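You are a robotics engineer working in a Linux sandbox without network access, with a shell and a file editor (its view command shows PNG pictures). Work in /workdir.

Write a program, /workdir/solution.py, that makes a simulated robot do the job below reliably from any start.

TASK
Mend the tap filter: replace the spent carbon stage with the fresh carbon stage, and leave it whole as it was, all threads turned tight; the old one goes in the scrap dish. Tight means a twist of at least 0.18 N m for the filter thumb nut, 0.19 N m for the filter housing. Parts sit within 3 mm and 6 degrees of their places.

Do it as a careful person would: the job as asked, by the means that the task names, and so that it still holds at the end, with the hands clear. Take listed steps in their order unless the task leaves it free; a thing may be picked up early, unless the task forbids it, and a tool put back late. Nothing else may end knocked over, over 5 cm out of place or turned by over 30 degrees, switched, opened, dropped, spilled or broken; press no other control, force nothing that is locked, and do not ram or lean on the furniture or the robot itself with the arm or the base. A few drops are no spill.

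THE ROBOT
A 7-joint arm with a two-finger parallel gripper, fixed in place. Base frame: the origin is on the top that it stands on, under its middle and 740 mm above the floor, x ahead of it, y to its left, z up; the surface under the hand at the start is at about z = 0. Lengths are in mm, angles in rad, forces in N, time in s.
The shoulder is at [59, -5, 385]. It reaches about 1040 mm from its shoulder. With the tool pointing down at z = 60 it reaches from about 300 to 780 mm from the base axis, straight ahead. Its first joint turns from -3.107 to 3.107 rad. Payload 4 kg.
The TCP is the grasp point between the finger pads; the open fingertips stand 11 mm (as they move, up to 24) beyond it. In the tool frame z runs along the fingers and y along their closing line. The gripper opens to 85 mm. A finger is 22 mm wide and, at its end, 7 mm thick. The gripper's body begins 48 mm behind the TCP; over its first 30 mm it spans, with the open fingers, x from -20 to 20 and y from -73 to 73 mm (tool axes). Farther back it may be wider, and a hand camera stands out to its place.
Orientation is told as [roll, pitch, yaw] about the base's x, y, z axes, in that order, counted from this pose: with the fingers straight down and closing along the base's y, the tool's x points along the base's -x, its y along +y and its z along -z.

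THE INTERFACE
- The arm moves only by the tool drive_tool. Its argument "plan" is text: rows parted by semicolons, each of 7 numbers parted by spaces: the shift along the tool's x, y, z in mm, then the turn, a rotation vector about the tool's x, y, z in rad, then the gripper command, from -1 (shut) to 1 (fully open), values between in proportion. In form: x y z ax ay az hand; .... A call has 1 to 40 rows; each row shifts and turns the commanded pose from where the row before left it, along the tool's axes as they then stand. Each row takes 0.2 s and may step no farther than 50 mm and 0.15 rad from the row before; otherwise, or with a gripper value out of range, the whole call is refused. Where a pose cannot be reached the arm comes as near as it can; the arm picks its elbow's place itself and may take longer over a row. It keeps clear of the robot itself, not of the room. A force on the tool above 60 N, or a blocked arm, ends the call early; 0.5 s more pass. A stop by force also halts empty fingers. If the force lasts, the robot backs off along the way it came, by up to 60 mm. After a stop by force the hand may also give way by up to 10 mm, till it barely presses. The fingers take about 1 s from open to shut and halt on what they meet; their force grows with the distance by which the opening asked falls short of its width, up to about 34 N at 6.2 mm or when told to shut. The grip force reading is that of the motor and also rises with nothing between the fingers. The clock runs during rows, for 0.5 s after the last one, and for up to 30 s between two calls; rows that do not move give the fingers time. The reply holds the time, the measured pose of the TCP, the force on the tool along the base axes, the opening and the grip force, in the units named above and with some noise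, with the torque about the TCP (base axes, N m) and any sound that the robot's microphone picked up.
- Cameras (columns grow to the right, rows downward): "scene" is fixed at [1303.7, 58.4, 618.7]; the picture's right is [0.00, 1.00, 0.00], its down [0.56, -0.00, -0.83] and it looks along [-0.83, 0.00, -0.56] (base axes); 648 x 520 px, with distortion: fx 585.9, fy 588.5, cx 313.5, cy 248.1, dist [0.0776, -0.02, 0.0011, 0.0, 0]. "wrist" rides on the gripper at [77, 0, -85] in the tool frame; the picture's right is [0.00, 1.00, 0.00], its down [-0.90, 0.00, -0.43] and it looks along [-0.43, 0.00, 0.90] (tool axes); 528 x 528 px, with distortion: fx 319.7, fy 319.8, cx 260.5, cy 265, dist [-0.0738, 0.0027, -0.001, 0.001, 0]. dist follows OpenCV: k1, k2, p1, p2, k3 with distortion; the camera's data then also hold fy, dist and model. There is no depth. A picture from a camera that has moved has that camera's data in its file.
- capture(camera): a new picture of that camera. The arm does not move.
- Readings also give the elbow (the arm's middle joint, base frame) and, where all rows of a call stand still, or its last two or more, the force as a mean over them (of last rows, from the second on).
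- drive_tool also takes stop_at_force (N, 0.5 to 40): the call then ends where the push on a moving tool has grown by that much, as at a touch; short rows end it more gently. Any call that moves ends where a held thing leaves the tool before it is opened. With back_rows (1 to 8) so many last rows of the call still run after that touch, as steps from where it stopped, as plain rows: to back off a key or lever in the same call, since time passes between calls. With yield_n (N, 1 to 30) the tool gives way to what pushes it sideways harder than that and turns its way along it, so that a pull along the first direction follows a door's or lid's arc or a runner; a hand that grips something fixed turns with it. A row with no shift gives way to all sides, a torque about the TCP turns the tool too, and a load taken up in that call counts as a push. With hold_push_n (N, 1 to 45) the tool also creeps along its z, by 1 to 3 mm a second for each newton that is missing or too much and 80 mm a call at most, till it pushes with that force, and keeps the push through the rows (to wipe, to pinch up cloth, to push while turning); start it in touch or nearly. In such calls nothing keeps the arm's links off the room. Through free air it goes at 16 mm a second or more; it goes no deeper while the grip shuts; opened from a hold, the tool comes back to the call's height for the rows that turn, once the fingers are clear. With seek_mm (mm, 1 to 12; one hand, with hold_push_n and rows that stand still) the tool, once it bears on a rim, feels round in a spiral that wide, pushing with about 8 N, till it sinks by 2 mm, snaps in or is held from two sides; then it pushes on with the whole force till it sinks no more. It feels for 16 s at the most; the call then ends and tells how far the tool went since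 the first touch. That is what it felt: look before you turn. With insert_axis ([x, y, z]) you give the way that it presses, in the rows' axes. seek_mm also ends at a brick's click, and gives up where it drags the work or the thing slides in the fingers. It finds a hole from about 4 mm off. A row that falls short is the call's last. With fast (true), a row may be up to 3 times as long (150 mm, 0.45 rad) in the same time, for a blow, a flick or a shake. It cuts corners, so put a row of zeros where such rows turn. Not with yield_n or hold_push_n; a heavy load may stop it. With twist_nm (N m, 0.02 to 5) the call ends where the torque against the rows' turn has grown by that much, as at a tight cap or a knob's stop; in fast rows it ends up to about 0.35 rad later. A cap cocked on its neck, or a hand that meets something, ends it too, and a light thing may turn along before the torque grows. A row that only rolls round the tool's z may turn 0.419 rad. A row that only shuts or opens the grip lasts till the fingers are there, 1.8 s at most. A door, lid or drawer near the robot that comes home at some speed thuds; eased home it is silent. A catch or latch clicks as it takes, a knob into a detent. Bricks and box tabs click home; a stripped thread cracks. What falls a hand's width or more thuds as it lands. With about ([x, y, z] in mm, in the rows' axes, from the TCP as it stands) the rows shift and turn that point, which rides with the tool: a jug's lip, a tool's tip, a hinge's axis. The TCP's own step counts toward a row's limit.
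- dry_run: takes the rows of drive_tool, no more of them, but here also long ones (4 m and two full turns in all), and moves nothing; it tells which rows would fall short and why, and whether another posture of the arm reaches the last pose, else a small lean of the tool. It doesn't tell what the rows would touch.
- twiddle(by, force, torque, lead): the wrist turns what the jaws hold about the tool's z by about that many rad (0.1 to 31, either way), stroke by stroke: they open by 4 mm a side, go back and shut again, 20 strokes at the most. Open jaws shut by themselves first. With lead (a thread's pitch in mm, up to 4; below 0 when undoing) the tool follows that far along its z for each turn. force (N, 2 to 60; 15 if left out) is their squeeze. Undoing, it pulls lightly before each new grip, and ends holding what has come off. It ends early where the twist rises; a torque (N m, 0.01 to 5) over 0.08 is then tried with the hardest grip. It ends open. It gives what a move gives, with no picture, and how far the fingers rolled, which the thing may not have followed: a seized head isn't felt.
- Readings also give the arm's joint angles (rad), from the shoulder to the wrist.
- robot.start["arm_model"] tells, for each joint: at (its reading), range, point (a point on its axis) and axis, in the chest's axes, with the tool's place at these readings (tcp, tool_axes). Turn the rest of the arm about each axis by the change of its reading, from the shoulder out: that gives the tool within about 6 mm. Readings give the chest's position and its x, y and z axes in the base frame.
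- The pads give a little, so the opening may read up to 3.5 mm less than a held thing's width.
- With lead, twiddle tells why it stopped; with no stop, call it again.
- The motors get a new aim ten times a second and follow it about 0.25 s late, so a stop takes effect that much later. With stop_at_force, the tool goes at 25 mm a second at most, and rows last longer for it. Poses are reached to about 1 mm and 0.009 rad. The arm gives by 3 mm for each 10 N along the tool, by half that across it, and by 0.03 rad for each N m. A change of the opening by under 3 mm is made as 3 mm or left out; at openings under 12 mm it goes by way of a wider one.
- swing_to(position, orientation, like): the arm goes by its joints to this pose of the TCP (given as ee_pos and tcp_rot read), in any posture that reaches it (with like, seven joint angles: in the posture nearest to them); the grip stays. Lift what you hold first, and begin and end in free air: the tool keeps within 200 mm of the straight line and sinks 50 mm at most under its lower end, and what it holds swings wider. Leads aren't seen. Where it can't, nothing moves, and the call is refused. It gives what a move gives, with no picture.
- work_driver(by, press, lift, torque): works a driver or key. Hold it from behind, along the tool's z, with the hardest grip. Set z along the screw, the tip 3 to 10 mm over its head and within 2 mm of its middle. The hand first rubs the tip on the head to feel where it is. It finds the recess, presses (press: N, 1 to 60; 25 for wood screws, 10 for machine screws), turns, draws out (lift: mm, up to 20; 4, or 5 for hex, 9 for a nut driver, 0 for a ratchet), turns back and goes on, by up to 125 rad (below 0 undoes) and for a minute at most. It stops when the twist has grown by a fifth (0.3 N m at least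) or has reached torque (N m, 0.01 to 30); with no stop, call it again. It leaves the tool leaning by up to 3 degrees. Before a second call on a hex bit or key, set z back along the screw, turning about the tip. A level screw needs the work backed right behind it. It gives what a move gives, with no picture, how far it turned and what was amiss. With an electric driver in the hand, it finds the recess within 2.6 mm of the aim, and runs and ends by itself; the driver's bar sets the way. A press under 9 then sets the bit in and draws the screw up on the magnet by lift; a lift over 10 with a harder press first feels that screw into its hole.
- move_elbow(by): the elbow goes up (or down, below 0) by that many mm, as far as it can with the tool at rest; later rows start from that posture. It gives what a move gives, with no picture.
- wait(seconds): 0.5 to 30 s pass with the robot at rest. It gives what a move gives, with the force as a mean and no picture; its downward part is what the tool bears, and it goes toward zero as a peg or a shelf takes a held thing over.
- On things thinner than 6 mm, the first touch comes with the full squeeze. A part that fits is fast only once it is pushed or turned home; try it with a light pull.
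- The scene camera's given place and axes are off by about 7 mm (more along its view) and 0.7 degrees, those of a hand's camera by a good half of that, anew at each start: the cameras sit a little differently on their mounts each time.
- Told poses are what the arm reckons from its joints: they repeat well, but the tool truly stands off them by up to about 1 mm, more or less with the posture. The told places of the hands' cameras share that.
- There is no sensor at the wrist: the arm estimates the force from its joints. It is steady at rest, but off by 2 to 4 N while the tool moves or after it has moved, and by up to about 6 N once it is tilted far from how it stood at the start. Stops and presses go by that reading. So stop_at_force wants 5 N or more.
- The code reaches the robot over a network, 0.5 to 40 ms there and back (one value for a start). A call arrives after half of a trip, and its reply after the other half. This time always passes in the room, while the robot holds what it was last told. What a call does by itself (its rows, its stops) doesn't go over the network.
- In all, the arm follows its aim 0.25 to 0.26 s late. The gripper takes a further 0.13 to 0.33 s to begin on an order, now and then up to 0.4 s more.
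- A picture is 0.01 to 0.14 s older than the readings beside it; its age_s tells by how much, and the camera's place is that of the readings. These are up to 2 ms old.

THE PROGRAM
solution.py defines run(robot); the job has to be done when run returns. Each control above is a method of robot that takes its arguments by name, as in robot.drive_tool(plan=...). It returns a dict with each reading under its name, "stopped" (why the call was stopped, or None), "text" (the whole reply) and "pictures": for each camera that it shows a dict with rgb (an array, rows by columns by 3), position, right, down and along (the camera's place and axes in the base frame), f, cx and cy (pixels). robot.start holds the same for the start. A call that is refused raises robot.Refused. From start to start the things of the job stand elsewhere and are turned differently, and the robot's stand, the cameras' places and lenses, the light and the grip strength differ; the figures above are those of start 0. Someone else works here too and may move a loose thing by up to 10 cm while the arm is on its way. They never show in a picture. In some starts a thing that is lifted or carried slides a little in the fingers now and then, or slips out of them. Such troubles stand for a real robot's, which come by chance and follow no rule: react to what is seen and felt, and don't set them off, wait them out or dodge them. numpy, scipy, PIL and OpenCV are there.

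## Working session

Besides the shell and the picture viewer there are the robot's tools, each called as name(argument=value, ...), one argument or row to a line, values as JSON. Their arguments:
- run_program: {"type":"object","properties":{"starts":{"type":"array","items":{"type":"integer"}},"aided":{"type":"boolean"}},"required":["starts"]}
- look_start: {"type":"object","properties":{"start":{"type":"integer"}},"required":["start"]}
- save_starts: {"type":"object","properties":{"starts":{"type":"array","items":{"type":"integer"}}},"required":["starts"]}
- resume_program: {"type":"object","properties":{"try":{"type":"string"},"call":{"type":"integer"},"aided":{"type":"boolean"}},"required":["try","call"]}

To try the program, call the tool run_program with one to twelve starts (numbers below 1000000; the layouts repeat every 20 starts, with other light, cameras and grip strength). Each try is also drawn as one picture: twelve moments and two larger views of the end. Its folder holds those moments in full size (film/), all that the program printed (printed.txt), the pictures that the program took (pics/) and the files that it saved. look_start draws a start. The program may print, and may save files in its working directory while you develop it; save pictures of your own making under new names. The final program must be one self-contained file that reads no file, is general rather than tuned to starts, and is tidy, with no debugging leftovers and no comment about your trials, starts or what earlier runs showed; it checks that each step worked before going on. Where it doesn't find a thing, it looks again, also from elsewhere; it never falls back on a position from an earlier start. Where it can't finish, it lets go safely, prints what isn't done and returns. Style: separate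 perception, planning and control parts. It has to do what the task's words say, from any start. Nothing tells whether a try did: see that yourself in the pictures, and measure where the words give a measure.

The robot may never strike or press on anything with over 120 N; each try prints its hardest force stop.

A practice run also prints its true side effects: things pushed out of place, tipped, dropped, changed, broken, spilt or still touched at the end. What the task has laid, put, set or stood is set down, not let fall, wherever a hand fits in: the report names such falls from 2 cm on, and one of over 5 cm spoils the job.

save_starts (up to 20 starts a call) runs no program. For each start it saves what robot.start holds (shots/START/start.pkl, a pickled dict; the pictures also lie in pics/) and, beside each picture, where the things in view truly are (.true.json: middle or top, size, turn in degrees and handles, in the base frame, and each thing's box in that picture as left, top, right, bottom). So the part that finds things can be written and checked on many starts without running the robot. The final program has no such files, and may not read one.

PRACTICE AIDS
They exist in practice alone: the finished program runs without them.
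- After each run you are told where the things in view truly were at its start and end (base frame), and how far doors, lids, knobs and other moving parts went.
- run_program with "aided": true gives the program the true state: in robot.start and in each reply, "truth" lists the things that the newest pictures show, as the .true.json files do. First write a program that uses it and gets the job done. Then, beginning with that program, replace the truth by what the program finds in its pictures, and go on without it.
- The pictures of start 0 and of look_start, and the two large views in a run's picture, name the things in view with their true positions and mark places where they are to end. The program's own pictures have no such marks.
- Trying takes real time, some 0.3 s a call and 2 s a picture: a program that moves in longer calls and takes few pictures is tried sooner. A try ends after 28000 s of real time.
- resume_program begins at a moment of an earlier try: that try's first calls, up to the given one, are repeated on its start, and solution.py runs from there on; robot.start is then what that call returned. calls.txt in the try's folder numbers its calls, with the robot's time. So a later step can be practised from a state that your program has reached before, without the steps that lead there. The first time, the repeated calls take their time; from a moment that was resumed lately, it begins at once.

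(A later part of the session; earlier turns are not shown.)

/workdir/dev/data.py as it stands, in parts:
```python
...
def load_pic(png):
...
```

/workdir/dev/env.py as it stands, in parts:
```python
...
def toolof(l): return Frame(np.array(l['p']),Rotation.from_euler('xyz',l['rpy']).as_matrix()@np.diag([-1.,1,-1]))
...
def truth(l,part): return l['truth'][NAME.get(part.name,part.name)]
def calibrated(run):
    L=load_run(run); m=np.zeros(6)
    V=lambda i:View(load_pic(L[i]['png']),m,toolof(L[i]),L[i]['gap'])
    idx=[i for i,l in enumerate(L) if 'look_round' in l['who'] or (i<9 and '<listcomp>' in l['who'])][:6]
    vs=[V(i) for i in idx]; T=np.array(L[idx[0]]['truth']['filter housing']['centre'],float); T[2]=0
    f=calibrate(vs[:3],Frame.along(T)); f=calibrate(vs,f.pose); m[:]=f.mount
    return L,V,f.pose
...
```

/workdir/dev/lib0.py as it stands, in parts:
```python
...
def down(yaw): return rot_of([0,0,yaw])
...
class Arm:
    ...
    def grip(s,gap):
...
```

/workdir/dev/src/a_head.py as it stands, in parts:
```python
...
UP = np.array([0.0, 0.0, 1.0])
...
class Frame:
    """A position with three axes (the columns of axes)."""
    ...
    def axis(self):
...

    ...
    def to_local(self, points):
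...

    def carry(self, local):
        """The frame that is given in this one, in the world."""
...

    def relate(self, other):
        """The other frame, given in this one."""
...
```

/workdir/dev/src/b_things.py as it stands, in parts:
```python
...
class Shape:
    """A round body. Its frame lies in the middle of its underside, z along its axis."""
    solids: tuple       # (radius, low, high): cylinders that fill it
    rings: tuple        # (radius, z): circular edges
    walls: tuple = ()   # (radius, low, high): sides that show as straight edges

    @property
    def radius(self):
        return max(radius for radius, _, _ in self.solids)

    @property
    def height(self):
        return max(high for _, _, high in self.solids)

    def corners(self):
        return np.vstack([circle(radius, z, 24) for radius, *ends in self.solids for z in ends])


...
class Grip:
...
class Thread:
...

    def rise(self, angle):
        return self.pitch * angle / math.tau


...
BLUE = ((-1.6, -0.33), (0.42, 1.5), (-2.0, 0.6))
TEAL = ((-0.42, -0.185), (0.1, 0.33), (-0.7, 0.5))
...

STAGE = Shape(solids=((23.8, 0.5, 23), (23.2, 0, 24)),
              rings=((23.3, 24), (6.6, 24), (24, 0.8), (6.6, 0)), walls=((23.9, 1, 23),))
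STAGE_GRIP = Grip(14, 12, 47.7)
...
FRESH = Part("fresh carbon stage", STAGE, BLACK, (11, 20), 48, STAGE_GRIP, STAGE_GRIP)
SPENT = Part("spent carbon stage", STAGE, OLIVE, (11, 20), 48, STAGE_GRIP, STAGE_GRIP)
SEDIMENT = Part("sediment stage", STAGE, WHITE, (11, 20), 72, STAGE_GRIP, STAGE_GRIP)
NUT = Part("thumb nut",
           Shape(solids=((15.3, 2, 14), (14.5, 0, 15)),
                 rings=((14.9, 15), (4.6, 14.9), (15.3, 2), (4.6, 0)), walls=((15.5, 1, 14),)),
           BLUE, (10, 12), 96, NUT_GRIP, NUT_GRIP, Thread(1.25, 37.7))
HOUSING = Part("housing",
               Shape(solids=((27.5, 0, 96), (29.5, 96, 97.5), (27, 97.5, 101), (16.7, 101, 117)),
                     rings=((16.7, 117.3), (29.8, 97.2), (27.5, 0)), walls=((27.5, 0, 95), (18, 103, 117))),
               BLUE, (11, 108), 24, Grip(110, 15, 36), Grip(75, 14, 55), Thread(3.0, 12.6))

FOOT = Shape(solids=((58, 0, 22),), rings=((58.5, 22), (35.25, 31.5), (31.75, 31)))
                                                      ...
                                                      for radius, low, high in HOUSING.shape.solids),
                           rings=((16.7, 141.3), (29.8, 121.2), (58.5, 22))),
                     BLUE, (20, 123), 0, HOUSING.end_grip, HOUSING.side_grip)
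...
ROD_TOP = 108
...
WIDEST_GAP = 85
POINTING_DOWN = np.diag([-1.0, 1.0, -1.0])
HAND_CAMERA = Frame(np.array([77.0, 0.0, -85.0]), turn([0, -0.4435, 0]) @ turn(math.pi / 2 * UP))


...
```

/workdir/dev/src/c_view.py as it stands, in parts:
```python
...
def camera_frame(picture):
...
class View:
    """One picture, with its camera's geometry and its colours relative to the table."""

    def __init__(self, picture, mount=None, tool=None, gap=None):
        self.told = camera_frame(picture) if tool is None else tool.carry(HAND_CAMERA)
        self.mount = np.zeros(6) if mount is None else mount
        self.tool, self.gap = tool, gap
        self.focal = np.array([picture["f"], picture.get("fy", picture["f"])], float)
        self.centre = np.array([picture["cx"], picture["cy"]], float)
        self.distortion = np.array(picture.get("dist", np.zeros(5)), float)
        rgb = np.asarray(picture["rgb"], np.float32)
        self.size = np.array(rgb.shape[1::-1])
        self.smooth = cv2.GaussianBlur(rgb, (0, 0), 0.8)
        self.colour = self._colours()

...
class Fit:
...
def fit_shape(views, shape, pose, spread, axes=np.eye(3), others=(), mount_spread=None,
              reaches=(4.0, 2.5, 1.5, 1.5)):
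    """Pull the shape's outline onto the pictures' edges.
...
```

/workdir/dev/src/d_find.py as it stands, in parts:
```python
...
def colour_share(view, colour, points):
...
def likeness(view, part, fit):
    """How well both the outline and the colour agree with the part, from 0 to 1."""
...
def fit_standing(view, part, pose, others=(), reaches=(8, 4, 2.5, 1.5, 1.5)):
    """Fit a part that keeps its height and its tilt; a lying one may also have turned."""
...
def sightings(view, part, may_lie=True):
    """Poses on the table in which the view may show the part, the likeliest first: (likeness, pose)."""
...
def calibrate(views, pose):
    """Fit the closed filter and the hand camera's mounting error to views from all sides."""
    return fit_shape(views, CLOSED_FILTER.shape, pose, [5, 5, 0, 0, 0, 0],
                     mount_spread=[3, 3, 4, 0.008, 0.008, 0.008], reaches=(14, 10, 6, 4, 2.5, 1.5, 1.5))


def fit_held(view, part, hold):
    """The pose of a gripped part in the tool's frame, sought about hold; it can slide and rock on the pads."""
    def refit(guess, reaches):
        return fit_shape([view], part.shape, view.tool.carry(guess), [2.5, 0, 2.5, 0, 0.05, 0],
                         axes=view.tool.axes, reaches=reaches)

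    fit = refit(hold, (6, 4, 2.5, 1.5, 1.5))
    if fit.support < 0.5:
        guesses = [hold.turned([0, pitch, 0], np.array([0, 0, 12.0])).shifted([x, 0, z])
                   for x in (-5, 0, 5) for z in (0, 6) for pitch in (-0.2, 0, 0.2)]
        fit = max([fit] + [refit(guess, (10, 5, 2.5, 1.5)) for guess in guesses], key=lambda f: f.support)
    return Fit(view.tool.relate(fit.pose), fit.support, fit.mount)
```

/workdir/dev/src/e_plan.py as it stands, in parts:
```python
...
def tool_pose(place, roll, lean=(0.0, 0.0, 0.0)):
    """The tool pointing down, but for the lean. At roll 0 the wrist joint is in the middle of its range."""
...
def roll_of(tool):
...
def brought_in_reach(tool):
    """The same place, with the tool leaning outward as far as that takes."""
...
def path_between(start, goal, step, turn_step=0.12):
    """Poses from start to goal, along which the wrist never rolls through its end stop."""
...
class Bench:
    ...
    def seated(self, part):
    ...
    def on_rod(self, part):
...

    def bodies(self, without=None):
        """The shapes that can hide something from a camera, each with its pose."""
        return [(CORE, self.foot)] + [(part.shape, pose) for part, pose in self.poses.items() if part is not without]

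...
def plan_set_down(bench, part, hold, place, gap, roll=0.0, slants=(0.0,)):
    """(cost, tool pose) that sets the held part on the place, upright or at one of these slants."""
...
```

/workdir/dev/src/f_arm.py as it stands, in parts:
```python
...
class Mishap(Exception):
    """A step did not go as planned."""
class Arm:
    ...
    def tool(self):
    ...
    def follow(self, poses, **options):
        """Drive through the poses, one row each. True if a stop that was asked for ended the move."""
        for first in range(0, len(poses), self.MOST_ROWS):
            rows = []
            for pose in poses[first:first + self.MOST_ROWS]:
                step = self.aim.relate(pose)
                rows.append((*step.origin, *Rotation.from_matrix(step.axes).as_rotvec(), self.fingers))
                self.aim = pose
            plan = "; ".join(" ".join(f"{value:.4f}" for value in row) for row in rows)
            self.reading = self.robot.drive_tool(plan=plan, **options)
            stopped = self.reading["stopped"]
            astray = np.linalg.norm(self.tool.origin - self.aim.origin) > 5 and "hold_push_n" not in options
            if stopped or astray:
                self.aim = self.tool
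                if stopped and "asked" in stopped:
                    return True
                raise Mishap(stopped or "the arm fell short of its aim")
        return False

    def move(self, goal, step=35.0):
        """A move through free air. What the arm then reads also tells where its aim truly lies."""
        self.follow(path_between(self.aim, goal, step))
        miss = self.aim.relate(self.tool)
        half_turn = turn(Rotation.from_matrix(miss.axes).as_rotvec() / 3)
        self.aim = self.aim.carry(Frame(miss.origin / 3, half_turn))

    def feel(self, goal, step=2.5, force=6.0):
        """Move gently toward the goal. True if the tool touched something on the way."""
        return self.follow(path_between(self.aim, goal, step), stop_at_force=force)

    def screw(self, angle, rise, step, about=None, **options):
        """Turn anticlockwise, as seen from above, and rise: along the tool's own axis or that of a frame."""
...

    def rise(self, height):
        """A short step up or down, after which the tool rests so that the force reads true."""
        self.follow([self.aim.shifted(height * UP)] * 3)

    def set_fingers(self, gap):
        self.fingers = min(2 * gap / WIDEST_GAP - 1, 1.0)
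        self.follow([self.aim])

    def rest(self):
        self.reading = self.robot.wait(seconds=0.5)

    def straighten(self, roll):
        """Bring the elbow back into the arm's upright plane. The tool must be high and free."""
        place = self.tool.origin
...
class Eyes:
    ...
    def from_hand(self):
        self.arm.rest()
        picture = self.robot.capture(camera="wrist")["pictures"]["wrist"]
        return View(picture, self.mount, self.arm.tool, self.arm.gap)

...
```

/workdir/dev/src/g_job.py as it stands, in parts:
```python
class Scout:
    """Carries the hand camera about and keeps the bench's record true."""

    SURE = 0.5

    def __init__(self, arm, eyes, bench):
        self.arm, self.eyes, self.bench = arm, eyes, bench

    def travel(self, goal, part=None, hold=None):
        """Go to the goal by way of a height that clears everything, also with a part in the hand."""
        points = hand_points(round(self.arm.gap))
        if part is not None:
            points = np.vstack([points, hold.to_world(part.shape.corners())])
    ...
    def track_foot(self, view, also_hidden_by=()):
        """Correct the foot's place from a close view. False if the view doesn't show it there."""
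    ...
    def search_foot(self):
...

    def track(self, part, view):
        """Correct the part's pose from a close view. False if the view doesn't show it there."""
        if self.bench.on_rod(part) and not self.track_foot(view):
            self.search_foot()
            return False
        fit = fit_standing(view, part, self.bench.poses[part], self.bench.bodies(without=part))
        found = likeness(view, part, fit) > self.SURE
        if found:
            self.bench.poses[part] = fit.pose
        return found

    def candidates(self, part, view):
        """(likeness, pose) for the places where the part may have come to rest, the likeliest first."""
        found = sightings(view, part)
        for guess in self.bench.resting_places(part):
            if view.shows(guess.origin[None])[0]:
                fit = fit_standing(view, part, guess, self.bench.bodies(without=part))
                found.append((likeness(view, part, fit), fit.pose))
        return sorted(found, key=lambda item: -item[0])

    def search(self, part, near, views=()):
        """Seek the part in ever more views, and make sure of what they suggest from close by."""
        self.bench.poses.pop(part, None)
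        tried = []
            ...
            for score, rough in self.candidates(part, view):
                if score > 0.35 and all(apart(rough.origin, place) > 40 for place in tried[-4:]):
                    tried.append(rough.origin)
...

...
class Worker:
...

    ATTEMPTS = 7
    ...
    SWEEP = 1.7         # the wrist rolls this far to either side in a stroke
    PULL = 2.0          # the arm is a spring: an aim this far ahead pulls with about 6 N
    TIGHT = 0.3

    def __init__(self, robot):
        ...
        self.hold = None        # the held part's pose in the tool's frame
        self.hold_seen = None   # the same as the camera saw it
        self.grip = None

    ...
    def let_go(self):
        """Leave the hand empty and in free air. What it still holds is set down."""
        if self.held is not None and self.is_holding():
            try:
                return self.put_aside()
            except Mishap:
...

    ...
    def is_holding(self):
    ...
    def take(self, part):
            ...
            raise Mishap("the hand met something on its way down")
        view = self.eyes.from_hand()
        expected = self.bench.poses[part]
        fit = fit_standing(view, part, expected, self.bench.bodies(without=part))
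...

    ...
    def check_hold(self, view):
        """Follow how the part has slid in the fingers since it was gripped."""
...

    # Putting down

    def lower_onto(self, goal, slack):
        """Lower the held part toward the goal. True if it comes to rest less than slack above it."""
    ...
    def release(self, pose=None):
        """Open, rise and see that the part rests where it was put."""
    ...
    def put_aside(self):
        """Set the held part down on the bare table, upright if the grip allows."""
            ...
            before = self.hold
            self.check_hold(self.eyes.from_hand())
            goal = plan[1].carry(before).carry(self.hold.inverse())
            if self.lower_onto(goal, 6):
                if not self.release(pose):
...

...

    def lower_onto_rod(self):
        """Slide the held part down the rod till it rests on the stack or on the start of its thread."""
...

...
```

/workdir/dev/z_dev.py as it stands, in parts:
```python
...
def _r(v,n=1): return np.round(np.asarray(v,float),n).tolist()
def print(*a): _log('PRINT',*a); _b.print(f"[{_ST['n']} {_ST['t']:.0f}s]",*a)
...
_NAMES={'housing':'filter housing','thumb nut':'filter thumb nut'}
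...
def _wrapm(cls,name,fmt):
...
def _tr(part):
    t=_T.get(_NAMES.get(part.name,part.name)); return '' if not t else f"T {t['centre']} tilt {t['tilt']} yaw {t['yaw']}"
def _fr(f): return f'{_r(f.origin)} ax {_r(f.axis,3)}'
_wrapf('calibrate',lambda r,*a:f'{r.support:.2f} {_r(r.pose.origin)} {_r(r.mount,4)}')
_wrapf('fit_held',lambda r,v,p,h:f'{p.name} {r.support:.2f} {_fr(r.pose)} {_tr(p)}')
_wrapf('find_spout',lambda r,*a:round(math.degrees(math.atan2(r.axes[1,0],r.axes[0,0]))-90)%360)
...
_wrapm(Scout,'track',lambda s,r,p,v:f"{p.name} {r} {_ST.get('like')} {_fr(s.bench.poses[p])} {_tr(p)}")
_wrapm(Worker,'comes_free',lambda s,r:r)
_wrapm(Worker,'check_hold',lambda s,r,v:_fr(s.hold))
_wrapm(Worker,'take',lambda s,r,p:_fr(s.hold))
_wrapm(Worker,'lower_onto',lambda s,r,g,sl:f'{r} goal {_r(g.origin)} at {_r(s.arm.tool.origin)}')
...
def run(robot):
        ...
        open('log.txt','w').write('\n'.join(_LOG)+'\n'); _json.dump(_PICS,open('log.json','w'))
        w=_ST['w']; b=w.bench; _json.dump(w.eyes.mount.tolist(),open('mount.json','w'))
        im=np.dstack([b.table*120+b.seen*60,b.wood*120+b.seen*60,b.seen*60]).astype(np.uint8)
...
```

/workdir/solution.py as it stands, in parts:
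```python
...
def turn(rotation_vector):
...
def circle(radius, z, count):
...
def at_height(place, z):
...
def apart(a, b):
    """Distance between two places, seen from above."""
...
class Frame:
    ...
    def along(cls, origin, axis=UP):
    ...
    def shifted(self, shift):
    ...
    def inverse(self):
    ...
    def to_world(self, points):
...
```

```bash
cd /workdir && grep -n -A22 "twist at the wrist rose" runs/00[89]_start0/printed.txt | cut -d: -f2- | sed 's/runs.*printed.txt-//; s/| p:.*| r:/r/; s/| gap.*stopped/ STOP/' | cut -c1-170 | head -60; head -30 runs/009_start0/printed.txt | sed 's/| p:.*| r:/r/; s/| gap.*stopped/ STOP/' | cut -c1-170
```

```text
10:[twiddle] t: 653.5 r [-0.009, -0.014, 1.25] | F: [-1.5, -0.5, -1.6] | tq: [0.06, -0.27, 0.09]  STOP: the twist at the wrist rose to the torque asked for | j3,7 0.52 -1
11:the twist at the wrist rose to the torque asked for [0.684, 0.798, 0.515, 1.824, -0.614, 0.668, -1.698]
 (-48.0, [514.0, 173.0, 62.0]), 'sediment sta': (-45.0, [495.0, 161.0, 84.0]), 'filter thumb': (11.0, [495.0, 160.0, 103.0])}
 654.8 r [-0.009, -0.014, 1.251] | F: [-0.8, -0.4, -1.7] | tq: [0.02, -0.27, 0.14] | gap: 30.7 | j3,7 0.52 -1.70
 655.5 r [-0.009, -0.014, 1.222] | F: [1.4, -2.2, -0.6] | tq: [0.23, 0.05, 0.28] | gap: 30.7 | j3,7 0.52 -1.72
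 (-48.0, [514.0, 173.0, 62.0]), 'sediment sta': (-45.0, [495.0, 161.0, 84.0]), 'filter thumb': (10.0, [495.0, 160.0, 103.0])}
 656.3 r [-0.007, -0.012, 1.18] | F: [0.6, -1.0, -0.4] | tq: [0.09, 0.15, 0.44] | gap: 30.7 | j3,7 0.53 -1.75
 (-48.0, [514.0, 173.0, 62.0]), 'sediment sta': (-45.0, [495.0, 161.0, 84.0]), 'filter thumb': (8.0, [495.0, 160.0, 103.0])}
 657.0 r [-0.007, -0.012, 1.143] | F: [-0.4, -1.1, 0.5] | tq: [0.08, -0.04, 0.56] | gap: 30.7 | j3,7 0.55 -1.78
 (-48.0, [514.0, 173.0, 62.0]), 'sediment sta': (-45.0, [495.0, 161.0, 84.0]), 'filter thumb': (6.0, [495.0, 160.0, 103.0])}
 657.7 r [-0.005, -0.012, 1.099] | F: [-0.9, -0.4, 0.0] | tq: [-0.04, -0.03, 0.55] | gap: 30.7 | j3,7 0.56 -1.82
 (-48.0, [514.0, 173.0, 62.0]), 'sediment sta': (-45.0, [495.0, 161.0, 84.0]), 'filter thumb': (4.0, [495.0, 160.0, 103.0])}
 658.4 r [-0.005, -0.012, 1.063] | F: [-0.8, -1.4, 0.3] | tq: [0.19, 0.0, 0.35] | gap: 30.7 | j3,7 0.56 -1.85
 (-48.0, [514.0, 173.0, 62.0]), 'sediment sta': (-45.0, [495.0, 161.0, 84.0]), 'filter thumb': (2.0, [495.0, 160.0, 103.0])}
 659.1 r [-0.003, -0.012, 1.025] | F: [0.2, -2.0, -0.7] | tq: [0.23, -0.25, 0.32] | gap: 31.3 | j3,7 0.57 -1.88
 (-48.0, [514.0, 173.0, 62.0]), 'sediment sta': (-45.0, [495.0, 161.0, 84.0]), 'filter thumb': (1.0, [495.0, 160.0, 103.0])}
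 659.9 r [-0.002, -0.014, 0.983] | F: [-1.3, -0.2, 0.6] | tq: [-0.01, -0.24, 0.46] | gap: 31.3 | j3,7 0.58 -1.91
 (-48.0, [514.0, 173.0, 62.0]), 'sediment sta': (-45.0, [495.0, 161.0, 84.0]), 'filter thumb': (-1.0, [495.0, 160.0, 103.0])}
 660.6 r [-0.002, -0.014, 0.944] | F: [-0.1, -1.6, 0.6] | tq: [0.19, -0.01, 0.59] | gap: 31.3 | j3,7 0.59 -1.94
 (-48.0, [514.0, 173.0, 62.0]), 'sediment sta': (-45.0, [495.0, 161.0, 84.0]), 'filter thumb': (-3.0, [495.0, 160.0, 103.0])}
 661.3 r [0.0, -0.016, 0.908] | F: [-1.0, -1.9, 0.0] | tq: [0.52, -0.03, 0.41] | gap: 31.3 | j3,7 0.60 -1.97
 (-48.0, [514.0, 173.0, 62.0]), 'sediment sta': (-45.0, [495.0, 161.0, 84.0]), 'filter thumb': (-4.0, [495.0, 160.0, 103.0])}
 662.0 r [0.0, -0.016, 0.862] | F: [-0.4, -0.9, 0.2] | tq: [0.27, -0.05, 0.3] | gap: 31.6 | j3,7 0.61 -2.00
 (-49.0, [514.0, 173.0, 62.0]), 'sediment sta': (-45.0, [495.0, 161.0, 84.0]), 'filter thumb': (-4.0, [495.0, 160.0, 103.0])}
[start] t: 655.5 r [-0.007, -0.016, 1.255] | F: [-0.6, -0.3, 0.7] | tq: [0.0, -0.31, -0.03] | gap: 30.7 | j3,7 0.51 -1.69
[grip 56] t: 656.6 r [-0.007, -0.016, 1.255] | F: [-0.4, -0.1, 0.7] | tq: [-0.07, -0.17, 0.11] | gap: 55.5 | j3,7 0.51 -1.69
[move [495. 160. 260.]] t: 657.9 r [-0.009, -0.018, 1.257] | F: [0.3, -1.7, -1.0] | tq: [0.16, -0.06, 0.14] | gap: 55.5 | j3,7 0.67 -1.85
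[elbow] t: 659.0 r [-0.007, -0.016, 1.255] | F: [0.1, 0.3, 0.3] | tq: [0.1, -0.08, -0.01] | gap: 55.5 | out of reach, approached as far as the arm can: row 1 | j3,7 0.57 
[move [469  -2 260]] t: 661.4 r [0.0, 0.0, 2.398] | F: [-0.7, -1.0, 0.6] | tq: [0.28, -0.22, -0.04] | gap: 55.5 | j3,7 0.31 -0.58
[move [469  -2 260]] t: 663.6 r [-0.002, 0.002, -2.826] | F: [-0.2, 0.3, 0.0] | tq: [-0.14, -0.13, -0.07] | gap: 55.5 | j3,7 0.04 0.35
[move [469  -2 160]] t: 664.7 r [0.005, 0.0, -2.836] | F: [-0.2, -0.2, 0.1] | tq: [0.05, -0.11, 0.09] | gap: 55.5 | j3,7 0.04 0.34
[move [469  -2 125]] t: 666.3 r [-0.005, -0.004, -2.828] | F: [0.1, -0.5, 1.9] | tq: [0.04, 0.0, 0.1] | gap: 55.5 | j3,7 0.02 0.36
[grip 0] t: 667.8 r [-0.005, -0.004, -2.828] | F: [0.1, -0.5, 1.9] | tq: [0.06, 0.01, 0.11] | gap: 0.0 | j3,7 0.02 0.36
[move [469  -2 265]] t: 670.4 r [0.005, 0.0, -2.836] | F: [-0.1, -0.4, -1.3] | tq: [0.0, -0.09, -0.04] | gap: 0.0 | j3,7 0.03 0.32
      yaw {'filter foot': (-48.0, 0, [514.0, 173.0, 62.0], 0.0), 'filter housi': (92.0, 90, [517.0, 1.0, 30.0], -8.0)}
[move [497. 160. 265.]] t: 672.3 r [0.0, 0.002, -2.829] | F: [-0.6, 0.6, -0.3] | tq: [-0.11, -0.11, -0.02] | gap: 0.0 | j3,7 -0.01 -0.04
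      yaw {'filter foot': (-48.0, 0, [514.0, 173.0, 62.0], 0.0), 'filter housi': (92.0, 90, [517.0, 1.0, 30.0], -8.0)}
[move [497. 160. 145.]] t: 679.1 r [-0.002, 0.0, -2.838] | F: [-0.1, -1.6, 2.3] | tq: [0.17, -0.2, 0.21] | gap: 0.0 | j3,7 -0.01 -0.05
      yaw {'filter foot': (-48.0, 0, [514.0, 173.0, 62.0], 0.0), 'filter housi': (92.0, 90, [517.0, 1.0, 30.0], -8.0)}
[roll 0.7] t: 680.7 r [0.002, 0.002, 2.747] | F: [-0.7, 0.3, 0.7] | tq: [-0.19, -0.26, 0.04] | gap: 0.0 | j3,7 0.18 -0.57
      yaw {'filter foot': (-48.0, 0, [514.0, 173.0, 62.0], 0.0), 'filter housi': (92.0, 90, [517.0, 1.0, 30.0], -8.0)}
[roll 0.7] t: 682.2 r [-0.009, 0.0, 2.047] | F: [0.9, 0.5, 6.7] | tq: [0.07, -0.19, -0.12] | gap: 0.0 | j3,7 0.37 -1.08
      yaw {'filter foot': (-48.0, 0, [514.0, 173.0, 62.0], 0.0), 'filter housi': (92.0, 90, [517.0, 1.0, 30.0], -8.0)}
[roll 0.7] t: 683.8 r [-0.004, -0.004, 1.346] | F: [2.4, -1.2, 6.0] | tq: [0.04, -0.16, 0.08] | gap: 0.0 | j3,7 0.55 -1.62
      yaw {'filter foot': (-48.0, 0, [514.0, 173.0, 62.0], 0.0), 'filter housi': (92.0, 90, [517.0, 1.0, 30.0], -8.0)}
[twiddle] t: 685.8 r [0.002, -0.002, 1.349] | F: [0.8, -1.0, -0.9] | tq: [0.14, 0.0, 0.07]  STOP: the jaws are shut, and hold nothing | j3,7 0.55 -1.62
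      yaw {'filter foot': (-48.0, 0, [514.0, 173.0, 62.0], 0.0), 'filter housi': (92.0, 90, [517.0, 1.0, 30.0], -8.0)}
[grip 0] t: 686.6 r [0.0, -0.003, 1.349] | F: [0.9, -1.0, -1.0] | tq: [0.13, 0.01, 0.07] | gap: 0.0 | j3,7 0.55 -1.62
[roll 0.04] t: 687.3 r [0.0, -0.004, 1.309] | F: [0.0, -0.8, -0.8] | tq: [0.21, -0.02, -0.01] | gap: 0.0 | j3,7 0.56 -1.66
      yaw {'filter foot': (-48.0, 0, [514.0, 173.0, 62.0], 0.0), 'filter housi': (92.0, 90, [517.0, 1.0, 30.0], -8.0)}
[roll 0.04] t: 688.0 r [0.0, -0.003, 1.274] | F: [0.6, -0.6, -1.0] | tq: [0.17, -0.08, 0.01] | gap: 0.0 | j3,7 0.57 -1.68
      yaw {'filter foot': (-48.0, 0, [514.0, 173.0, 62.0], 0.0), 'filter housi': (92.0, 90, [517.0, 1.0, 30.0], -8.0)}
[roll 0.04] t: 688.7 r [0.0, -0.004, 1.227] | F: [-1.0, -1.3, -1.0] | tq: [0.22, -0.34, 0.14] | gap: 0.0 | j3,7 0.58 -1.72
      yaw {'filter foot': (-48.0, 0, [514.0, 173.0, 62.0], 0.0), 'filter housi': (92.0, 90, [517.0, 1.0, 30.0], -8.0)}
```

```bash
cd /workdir
python3 - <<'E'
def sub(f,a,b,n=1):
    p='/workdir/dev/src/'+f; s=open(p).read(); assert s.count(a)>=1,(f,a); open(p,'w').write(s.replace(a,b) if n==0 else s.replace(a,b,n))
sub('b_things.py','''STAGE = Shape(solids=((23.8, 0.5, 23), (23.2, 0, 24)),
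              rings=((23.3, 24), (6.6, 24), (24, 0.8), (6.6, 0)), walls=((23.9, 1, 23),))''',
'''STAGE = Shape(solids=((24, 0.5, 22.5), (22.5, 0, 24)),
              rings=((24.3, 22.7), (6.7, 24), (24.3, 0.3), (6.7, 0)), walls=((24.4, 1, 22),))''')
sub('b_things.py','''           Shape(solids=((15.3, 2, 14), (14.5, 0, 15)),
                 rings=((14.9, 15), (4.6, 14.9), (15.3, 2), (4.6, 0)), walls=((15.5, 1, 14),)),''',
'''           Shape(solids=((15.2, 3.6, 14), (14.8, 14, 15), (12, 0, 4)),
                 rings=((15.1, 14.9), (4.35, 15), (15.3, 3.6), (4.35, 0)), walls=((15.5, 3, 15),)),''')
sub('b_things.py','''               Shape(solids=((27.5, 0, 96), (29.5, 96, 97.5), (27, 97.5, 101), (16.7, 101, 117)),
                     rings=((16.7, 117.3), (29.8, 97.2), (27.5, 0)), walls=((27.5, 0, 95), (18, 103, 117))),
               BLUE, (11, 108), 24, Grip(110, 15, 36), Grip(75, 14, 55), Thread(3.0, 12.6))''',
'''               Shape(solids=((29.5, 0, 97), (27, 97, 101), (16.6, 101, 117)),
                     rings=((16.75, 117.3), (29.8, 96.8)), walls=((29.8, 8, 95), (18.2, 103, 117))),
               BLUE, (11, 108), 24, Grip(110, 15, 36), Grip(75, 14, 59), Thread(3.0, 12.6))''')
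sub('b_things.py','rings=((16.7, 141.3), (29.8, 121.2), (58.5, 22))),','rings=((16.75, 141.3), (29.8, 120.9), (58.5, 22))),')
sub('d_find.py','mount_spread=[3, 3, 4, 0.008, 0.008, 0.008]','mount_spread=[3, 3, 4, 0.008, 0.008, 0]')
E
cat > dev/t5.py <<'E'
from dev.env import *
for s in (0,9,10,11):
    L,V,foot=calibrated(f'runs/015_start{s}'); print(s,V(4).mount.round(3))
    for i,l in enumerate(L):
        w=l['who']
        if l['cam']!='wrist' or not any(k in w for k in('<take','lower_onto_rod','put_aside','put_in_dish')) or 'hover' in w or 'release' in w or 'look' in w: continue
        for part in (HOUSING,NUT,SEDIMENT,FRESH,SPENT):
            try: t=truth(l,part)
            except KeyError: continue
            g=part.end_grip; b=np.array(t['centre'],float)-part.shape.height/2*UP; tool=toolof(l); tr=tool.to_local(b)
            if abs(l['gap']-g.width)>1.5 or np.linalg.norm(tr-[0,0,g.height+g.depth])>3 or t['tilt']>1 or (s==11 and 103<i<116) or (part is NUT and s!=11 and i>24): continue
            v=V(i); h=Frame(np.array([0,0,tr[2]]),POINTING_DOWN)
            f=fit_shape([v],part.shape,tool.carry(h),[3,3,0,0,0,0],axes=tool.axes,reaches=(6,4,2.5,1.5,1.5)); h2=tool.relate(f.pose)
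            f3=fit_shape([v],part.shape,f.pose,[2.5,1,2.5,0,.05,0],axes=tool.axes,reaches=(4,2.5,1.5,1.5)); h3=tool.relate(f3.pose)
            print('  ',i,part.name[:5],'%.2f'%f.support,h2.origin.round(1),'3dof %.2f'%f3.support,(h3.origin-h2.origin).round(1),'%.3f'%h3.axis[0],'true',tr[:2].round(1))
E
python3 -m dev.t5
```

```text
0 [ 1.2   2.93 -0.79 -0.   -0.    0.  ]
   14 housi 0.84 [  0.7  -0.1 124.3] 3dof 0.81 [-0.4 -0.   0.3] 0.002 true [ 0.4 -0. ]
   18 housi 0.72 [  1.1  -0.1 124.7] 3dof 0.86 [-1.5 -0.1 -0. ] 0.015 true [-0.1  0.1]
   22 thumb 0.64 [ 1.3  0.3 25.4] 3dof 0.78 [ 1.3 -0.4 -2.1] 0.001 true [1.3 0.3]
9 [-0.    0.87  1.49 -0.01 -0.01  0.  ]
   14 housi 0.80 [  0.5   0.1 124.5] 3dof 0.84 [ 1.6 -0.  -0. ] -0.015 true [-0.5 -0.1]
   22 thumb 0.55 [ 1.1 -0.5 26.2] 3dof 0.70 [ 1.7  0.5 -2.4] 0.001 true [ 0.8 -0.8]
10 [-0.3   1.77  3.09 -0.01  0.    0.  ]
   14 housi 0.80 [  0.8  -0.2 124.3] 3dof 0.82 [-0.2 -0.   0.1] 0.001 true [ 1.2 -0.3]
   18 housi 0.88 [ -0.1  -0.1 124.7] 3dof 0.86 [ 0.5 -0.  -0.1] -0.004 true [0.2 0.1]
   22 thumb 0.60 [ 0.8  0.5 25.7] 3dof 0.68 [ 1.9 -0.6 -2.3] -0.001 true [1.4 0.4]
11 [ 3.77  1.61 -9.27 -0.01  0.    0.  ]
   14 housi 0.82 [  0.3  -0.  125.4] 3dof 0.82 [-0.4 -0.   0.6] 0.001 true [ 0.  -0.5]
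   18 housi 0.63 [  1.7   0.1 124. ] 3dof 0.83 [-2.1 -0.3  0.6] 0.015 true [ 0.  -0.2]
   22 thumb 0.62 [ 1.1 -0.6 25.5] 3dof 0.73 [ 1.7  0.7 -2.3] -0.002 true [ 1.4 -0.1]
   47 thumb 0.81 [-0.2 -0.  25.7] 3dof 0.75 [ 0.9  0.  -1.6] 0.001 true [-0.4  0.6]
   49 thumb 0.79 [ 0.5  0.  25.2] 3dof 0.77 [ 0.4 -0.  -0.9] 0.010 true [0.4 0.3]
   53 sedim 0.78 [ 0.2 -0.1 26. ] 3dof 0.85 [ 0.5  0.1 -1. ] 0.003 true [0.2 0.5]
   54 sedim 0.72 [ 0.3 -0.  25.6] 3dof 0.86 [ 0.4  0.1 -1. ] 0.007 true [ 1.1 -0.1]
   96 spent 0.52 [ 2.3  0.1 26.6] 3dof 0.67 [ 1.4 -0.1 -3.1] 0.006 true [ 0.6 -0.2]
   97 spent 0.88 [ 0.5 -0.1 26.5] 3dof 0.89 [ 0.2  0.  -0.5] 0.007 true [1.  0.1]
   101 fresh 0.94 [-0.8 -0.1 25.8] 3dof 0.92 [ 0.2  0.  -0.4] 0.005 true [-0.6  0.8]
   102 fresh 0.97 [-0.7 -0.  25.5] 3dof 0.97 [-0.1 -0.  -0. ] 0.006 true [-1.2 -0.1]
   103 fresh 0.97 [-0.9 -0.  25.9] 3dof 0.96 [ 0.2  0.  -0.4] 0.007 true [-1.2  0.2]
   121 fresh 0.82 [-1.2 -0.  25.6] 3dof 0.82 [ 0.1 -0.  -0.5] 0.011 true [-1.6  0.3]
   122 fresh 0.72 [-1.6 -0.  26.1] 3dof 0.93 [ 0.4  0.  -1. ] 0.011 true [-1.4  0.2]
   126 sedim 0.68 [ 0.5  0.  26.6] 3dof 0.86 [ 0.1 -0.  -0.9] 0.018 true [1.4 0.5]
   127 sedim 0.74 [ 0.6 -0.  26.5] 3dof 0.85 [ 0.2  0.  -0.9] 0.013 true [0.4 0.5]
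   131 thumb 0.77 [-0.4  0.  24.7] 3dof 0.70 [ 0.4  0.  -0.9] 0.008 true [-0.7  0.8]
   132 thumb 0.73 [-0.5  0.1 25. ] 3dof 0.83 [ 0.  -0.  -0.8] 0.030 true [-1.6  0.2]
   133 thumb 0.57 [-0.2  0.1 24.9] 3dof 0.75 [-0.7 -0.1 -0.5] 0.048 true [-1.   0.5]
   137 thumb 0.74 [ 0.5  0.  23.9] 3dof 0.73 [ 0.5 -0.  -0.8] 0.006 true [0.5 0.9]
   138 thumb 0.69 [ 0.1  0.1 24.6] 3dof 0.82 [ 0.1 -0.1 -0.9] 0.031 true [ 0.3 -0.3]
   139 thumb 0.69 [ 0.7  0.  24.3] 3dof 0.77 [-0.5 -0.1 -0.7] 0.041 true [-0.5  0.1]
   143 thumb 0.75 [ 0.  -0.1 25.3] 3dof 0.73 [ 0.4  0.  -0.8] 0.008 true [-0.6  0.1]
   144 thumb 0.68 [-0.1  0.1 25.8] 3dof 0.78 [ 0.3 -0.  -1.2] 0.023 true [-1.5 -0.1]
   172 thumb 0.78 [ 1.4 -0.1 24.3] 3dof 0.75 [ 0.5  0.1 -0.8] 0.003 true [1.1 0.2]
   173 thumb 0.61 [ 1.   0.1 25.4] 3dof 0.79 [-0.1 -0.  -0.9] 0.047 true [ 0.8 -0.5]
```

```bash
cd /workdir && cat > dev/ed.py <<'E'
def sub(f,a,b):
    p='/workdir/dev/src/'+f; s=open(p).read(); assert s.count(a)==1,(f,s.count(a),a[:80]); open(p,'w').write(s.replace(a,b))
def cut(f,start,end,new):
    p='/workdir/dev/src/'+f; s=open(p).read(); assert s.count(start)==1,(f,start); i=s.index(start); j=s.index(end,i) if end else len(s); open(p,'w').write(s[:i]+new+s[j:])
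E
python3 - <<'E'
import sys; sys.path.insert(0,'/workdir')
from dev.ed import *
# camera
sub('b_things.py','HAND_CAMERA = Frame(np.array([77.0, 0.0, -85.0]), turn([0, -0.4435, 0]) @ turn(math.pi / 2 * UP))\n','')
sub('c_view.py','''    def __init__(self, picture, mount=None, tool=None, gap=None):
        self.told = camera_frame(picture) if tool is None else tool.carry(HAND_CAMERA)
''','''    def __init__(self, picture, told=None, mount=None, tool=None, gap=None):
        self.told = told or camera_frame(picture)
''')
sub('f_arm.py','''        self.mount = np.zeros(6)
''','''        self.fixture = arm.tool.relate(camera_frame(robot.start["pictures"]["wrist"]))
        self.mount = np.zeros(6)
''')
sub('f_arm.py','return View(picture, self.mount, self.arm.tool, self.arm.gap)','return View(picture, self.arm.tool.carry(self.fixture), self.mount, self.arm.tool, self.arm.gap)')
# arm
cut('f_arm.py','            stopped = self.reading["stopped"]','    def feel(','''            stopped = self.reading["stopped"]
            if stopped:
                self.aim = self.tool
                if "asked" in stopped:
                    return True
                raise Mishap(stopped)
        return False

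    def move(self, goal, step=35.0):
        """A move through free air. What the arm then reads also tells where its aim truly lies."""
        self.follow(path_between(self.aim, goal, step))
        miss = self.aim.relate(self.tool)
        if np.linalg.norm(miss.origin) > 6:
            self.aim = self.tool
            raise Mishap("the arm fell short of its aim")
        self.aim = self.aim.carry(Frame(miss.origin / 3, turn(Rotation.from_matrix(miss.axes).as_rotvec() / 3)))

''')
cut('f_arm.py','    def rise(self','    def set_fingers','''    def rise(self, height):
        """A short step up or down. Against something firm the arm is a spring of about 2 N a millimetre."""
        self.follow([self.aim.shifted(height * UP)] * 2)

    def wind(self, pitch, twist):
        """Screw in, stroke by stroke. Returns the angle turned and whether the twist was reached; ends open."""
        self.reading = self.robot.twiddle(by=31.0, force=22.0, torque=twist, lead=pitch)
        angle, reached = self.reading["fingers rolled"], "twist" in (self.reading["stopped"] or "")
        self.aim, self.fingers = self.tool, 2 * self.gap / WIDEST_GAP - 1
        self.screw(-self.reading["joint angles"][6], 0.0, 0.4)
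        return angle, reached

''')
cut('f_arm.py','    @property\n    def lift_force','    @property\n    def twist','')
# perception
cut('d_find.py','def fit_held(',None,'''def fit_on_axis(view, part, pose, others):
    """Fit the height of a part whose axis is known, as that of one on its thread is."""
    return fit_shape([view], part.shape, pose, [0, 1, 3, 0, 0, 0], axes=view.tool.axes, others=others,
                     reaches=(8, 4, 2.5, 1.5, 1.5))


def fit_held(view, part, hold):
    """The pose of a gripped part in the tool's frame, and whether it has slid from hold.

    A slide toward the camera hardly shows, so only a clear one is fitted in full.
    """
    def refit(guess, spread, reaches):
        return fit_shape([view], part.shape, view.tool.carry(guess), spread, axes=view.tool.axes, reaches=reaches)

    fit = refit(hold, [3, 1, 0, 0, 0, 0], (5, 2.5, 1.5, 1.5))
    if fit.support > 0.5 and np.linalg.norm(view.tool.to_local(fit.pose.origin) - hold.origin) < 1.2:
        return Fit(hold, fit.support, fit.mount), False
    guesses = [hold.turned([0, pitch, 0], np.array([0, 0, 12.0])).shifted([x, 0, z])
               for x in (-4, 0, 4) for z in (0, 4, 9) for pitch in (-0.2, 0, 0.2)]
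    fit = max((refit(guess, [2.5, 0.3, 2.5, 0, 0.08, 0], (8, 4, 2.5, 1.5)) for guess in guesses),
              key=lambda fit: fit.support)
    return Fit(view.tool.relate(fit.pose), fit.support, fit.mount), True


''')
# scout
cut('g_job.py','    def track(self, part, view):','    def candidates','''    def locate(self, part, view):
        """Fit the part about the place where it is thought to rest."""
        pose, others = self.bench.poses[part], self.bench.bodies(without=part)
        if part.thread is not None and self.bench.on_rod(part):
            return fit_on_axis(view, part, Frame.along(at_height(self.bench.foot.origin, pose.origin[2])), others)
        return fit_standing(view, part, pose, others)

    def track(self, part, view):
        """Correct the part's pose from a close view. False if the view doesn't show it there."""
        if self.bench.on_rod(part) and not self.track_foot(view):
            self.search_foot()
            return False
        fit = self.locate(part, view)
        found = likeness(view, part, fit) > self.LIKELY
        if found:
            self.bench.poses[part] = fit.pose
        return found

''')
sub('g_job.py','    SURE = 0.5\n','    LIKELY = 0.35\n    SURE = 0.55\n')
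sub('g_job.py','        found = sightings(view, part)\n','        found = [(score, pose) for score, pose in sightings(view, part) if self.bench.has_room(part, pose)]\n')
sub('g_job.py','if score > 0.35 and all(','if score > self.LIKELY and all(')
sub('e_plan.py','    def bodies(self','''    def has_room(self, part, pose):
        """Whether the part could rest so on the table without cutting into the foot or another part."""
        def middle(of, at):
            return at.to_world(of.shape.height / 2 * UP)

        taken = [(self.foot.origin, FOOT.radius)]
        taken += [(middle(other, at), other.shape.radius) for other, at in self.poses.items() if other is not part]
        return all(apart(middle(part, pose), place) > radius + 6 for place, radius in taken)

    def bodies(self''')
# worker
cut('g_job.py','    PULL = 2.0','    TIGHT','    PULL = 2.5          # an aim this far ahead of a firm part pulls or pushes with about 5 N\n')
sub('g_job.py','''        self.hold_seen = None   # the same as the camera saw it
''','')
sub('g_job.py','''        if self.held is not None and self.is_holding():
            try:
                return self.put_aside()''','''        if self.held is not None and self.held not in self.bench.poses and self.is_holding():
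            try:
                return self.put_aside()''')
cut('g_job.py','        view = self.eyes.from_hand()\n        expected = self.bench.poses[part]','    # Putting down','''        fit = self.scout.locate(part, self.eyes.from_hand())
        if fit.support < 0.35 or apart(fit.pose.origin, self.bench.poses[part].origin) > 4:
            raise Mishap("it has been moved")
        self.held = part
        self.shut_fingers()

    def shut_fingers(self):
        """Grip the resting part and see how it then sits in the hand."""
        self.arm.set_fingers(0)
        if not self.is_holding():
            raise Mishap("the fingers missed it")
        part, view = self.held, self.eyes.from_hand()
        fit = fit_standing(view, part, self.bench.poses[part], self.bench.bodies(without=part), (6, 4, 2.5, 1.5, 1.5))
        self.hold = view.tool.relate(fit.pose)

    def draw_off_rod(self):
        if self.held.thread is not None:
            self.unscrew()
        bottom = self.arm.aim.carry(self.hold).origin[2]
        self.arm.move(brought_in_reach(self.arm.aim.shifted((ROD_TOP + 12 - bottom) * UP)), 10.0)

    def has_slid(self, view):
        """Whether the part has moved in the fingers. If so, the hold is set right."""
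        fit, slid = fit_held(view, self.held, self.hold)
        if fit.support > 0.4:
            self.hold = fit.pose
        return slid

    # Threads

    def comes_free(self, pull):
        """Try the gripped part by raising the aim. If its thread holds it, the pull is taken back."""
        before = self.arm.tool.origin[2]
        self.arm.rise(pull)
        if self.arm.tool.origin[2] - before > 0.45 * pull:
            return True
        self.arm.rise(-pull)
        return False

    def regrip(self, roll):
        """Open, roll the wrist round the rod's axis and shut again on the part as it is seen."""
        part = self.held
        self.arm.set_fingers(self.grip.width + 14)
        self.arm.screw(roll - roll_of(self.arm.aim), 0.0, 0.4)
        if not self.scout.track(part, self.eyes.from_hand()):
            raise Mishap("it is not seen on its thread")
        self.hold = Frame((self.grip.height + self.grip.depth) * UP, POINTING_DOWN)
        self.arm.move(tool_pose(self.bench.poses[part].origin + self.hold.origin, roll))
        self.arm.set_fingers(0)
        if not self.is_holding():
            raise Mishap("the fingers missed it")

    def note_pose(self):
        """Record the gripped part as being on the rod, at the height at which the hand has it."""
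        height = self.arm.tool.carry(self.hold).origin[2]
        self.bench.poses[self.held] = Frame.along(at_height(self.bench.foot.origin, height))

    def unscrew(self):
        """Undo under a light pull, for the thread lets go at its end only when it is pulled."""
        thread, turned = self.held.thread, 0.5
        self.arm.screw(turned, thread.rise(turned), 0.06)
        while turned < 1.3 * thread.turn + 4:
            before = roll_of(self.arm.aim)
            self.arm.rise(self.PULL)
            if self.arm.screw(self.SWEEP - before, thread.rise(self.SWEEP - before), 0.22, twist_nm=0.35):
                self.arm.rise(self.PULL)
            turned += max(roll_of(self.arm.aim) - before, 0.5)
            if self.comes_free(self.PULL):
                return
            self.arm.rise(-self.PULL)
            self.note_pose()
            self.regrip(-self.SWEEP)
        raise Mishap("it does not come off its thread")

    def thread_takes(self):
        """Turn the part on by one stroke under a light push. True if it then withstands a pull."""
        part, angle = self.held, roll_of(self.arm.aim) + self.SWEEP
        self.note_pose()
        self.arm.rise(-self.PULL)
        self.arm.screw(-angle, -part.thread.rise(angle), 0.14, about=self.arm.aim.carry(self.hold))
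        self.arm.rise(self.PULL)
        self.note_pose()
        if not self.comes_free(2 * self.PULL):
            return True
        del self.bench.poses[part]
        return False

    def tighten(self):
        part = self.held
        for _ in range(8):
            angle, reached = self.arm.wind(part.thread.pitch, self.TIGHT)
            height = max(self.bench.poses[part].origin[2] - part.thread.rise(angle), part.seat)
            self.bench.poses[part] = Frame.along(at_height(self.bench.foot.origin, height))
            self.regrip(0.0)
            if reached and self.bench.poses[part].origin[2] < part.seat + 2 and self.bears_twist():
                return
        raise Mishap("it does not turn tight")

    def bears_twist(self):
        """Turn on in small steps. True once the part resists with the full twist, as a mean of several readings."""
        twists = []
        for _ in range(8):
            self.arm.screw(-0.04, 0.0, 0.04)
            twists.append(self.arm.twist)
            if len(twists) >= 4 and np.mean(twists[-4:]) > self.TIGHT:
                return True
        return False

''')
sub('g_job.py','''            self.check_hold(self.eyes.from_hand())
''','''            slid = self.has_slid(self.eyes.from_hand())
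''')
sub('g_job.py','if self.lower_onto(goal, 6):','if self.lower_onto(goal, 10 if slid else 5):')
sub('g_job.py','''            view = self.eyes.from_hand()
            if colour_share(view, TEAL''','''            view, before = self.eyes.from_hand(), self.hold
            self.has_slid(view)
            goal = goal.carry(before).carry(self.hold.inverse())
            if colour_share(view, TEAL''')
cut('g_job.py','    def lower_onto_rod(self):','\n\n# -----','''    def hover_over_rod(self, rest):
        """Hold the part over the rod's tip and measure both. Returns the tool's pose with the part at rest."""
        part = self.held
        plan = plan_set_down(self.bench, part, self.hold, at_height(self.bench.foot.origin, rest),
                             self.grip.width + 13, self.SWEEP if part.thread else 0.0)
        if plan is None:
            raise Mishap("the hand finds no way to the rod")
        self.scout.travel(plan[1].shifted((ROD_TOP + 12 - rest) * UP), part, self.hold)
        view, planned = self.eyes.from_hand(), self.bench.foot.origin
        if self.has_slid(view):
            raise Mishap("it has slid in the fingers")
        if not self.scout.track_foot(view, [(part.shape, view.tool.carry(self.hold))]):
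            raise Mishap("the filter has been moved")
        return plan[1].shifted(self.bench.foot.origin - planned)

    def slide_down_rod(self, goal, slack):
        """Lower the part to the goal. Where it catches, the rod's chamfers are given time to guide it."""
        self.arm.move(Frame(at_height(goal.origin, self.arm.aim.origin[2]), goal.axes))
        caught_at = math.inf
        while not self.lower_onto(goal, slack):
            if self.arm.tool.origin[2] > caught_at - 0.4 or self.arm.tool.origin[2] < goal.origin[2]:
                return False
            caught_at = self.arm.tool.origin[2]
            goal = Frame(at_height(self.arm.aim.origin, goal.origin[2]), goal.axes)
        return True

    def put_on_rod(self):
        """Slide the held part down the rod, and screw it tight if it has a thread."""
        part, thread = self.held, self.held.thread
        rest = part.seat + (thread.rise(thread.turn) if thread else 0)
        for offset in (np.zeros(3), np.zeros(3), *circle(1.3, 0, 5), *circle(2.5, 0, 7)):
            goal = self.hover_over_rod(rest).shifted(offset)
            if self.slide_down_rod(goal, 2.3 if part is NUT else 4) and (thread is None or self.thread_takes()):
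                break
            self.arm.move(Frame(at_height(self.arm.aim.origin, goal.origin[2] + ROD_TOP + 12 - rest), self.arm.aim.axes), 10.0)
        else:
            raise Mishap("it does not go onto the rod")
        if thread is not None:
            self.tighten()
        if not self.release(self.bench.seated(part)) or abs(self.bench.poses[part].origin[2] - part.seat) > 2.5:
            raise Mishap("it is not seen in its place")
''')
E
python3 - <<'E'
p='/workdir/dev/z_dev.py'; s=open(p).read()
s=s.replace("lambda r,v,p,h:f'{p.name} {r.support:.2f} {_fr(r.pose)} {_tr(p)}'","lambda r,v,p,h:f'{p.name} slid={r[1]} {r[0].support:.2f} {_fr(r[0].pose)} was {_r(h.origin)} {_tr(p)} {_th(p,v.tool)}'")
s=s.replace("def _fr(f)","def _th(part,tool):\n    t=_T.get(_NAMES.get(part.name,part.name)); return '' if not t else f\"TH {_r(tool.to_local(np.array(t['centre'])-part.shape.height/2*UP))}\"\ndef _fr(f)")
s=s.replace("_wrapm(Worker,'comes_free',lambda s,r:r)","_wrapm(Worker,'comes_free',lambda s,r,p:r)\n_wrapm(Worker,'bears_twist',lambda s,r:r)\n_wrapm(Arm,'wind',lambda s,r,*a:r)")
s=s.replace("_wrapm(Worker,'check_hold',lambda s,r,v:_fr(s.hold))\n","")
open(p,'w').write(s)
p='/workdir/dev/env.py'; s=open(p).read()
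s=s.replace("V=lambda i:View(load_pic(L[i]['png']),m,toolof(L[i]),L[i]['gap'])","fix=fixture(run)\n    V=lambda i:View(load_pic(L[i]['png']),toolof(L[i]).carry(fix),m,toolof(L[i]),L[i]['gap']) if L[i]['cam']=='wrist' else View(load_pic(L[i]['png']))")
s+='''
import os
def fixture(run):
    if os.path.exists(run+'/fixture.json'): o,a=json.load(open(run+'/fixture.json')); return Frame(np.array(o),np.array(a))
    return Frame(np.array([77.0,0,-85]),turn([0,-0.4435,0])@turn(math.pi/2*UP))
'''
open(p,'w').write(s)
p='/workdir/dev/z_dev.py'; s=open(p).read()
s=s.replace("open('mount.json','w'))","open('mount.json','w')); _json.dump([w.eyes.fixture.origin.tolist(),w.eyes.fixture.axes.tolist()],open('fixture.json','w'))")
open(p,'w').write(s)
E
dev/build.sh dev/z_dev.py; python3 -m pyflakes solution.py 2>&1 | head; python3 -c "import solution"
```

```text
python3.13: No module named pyflakes
```

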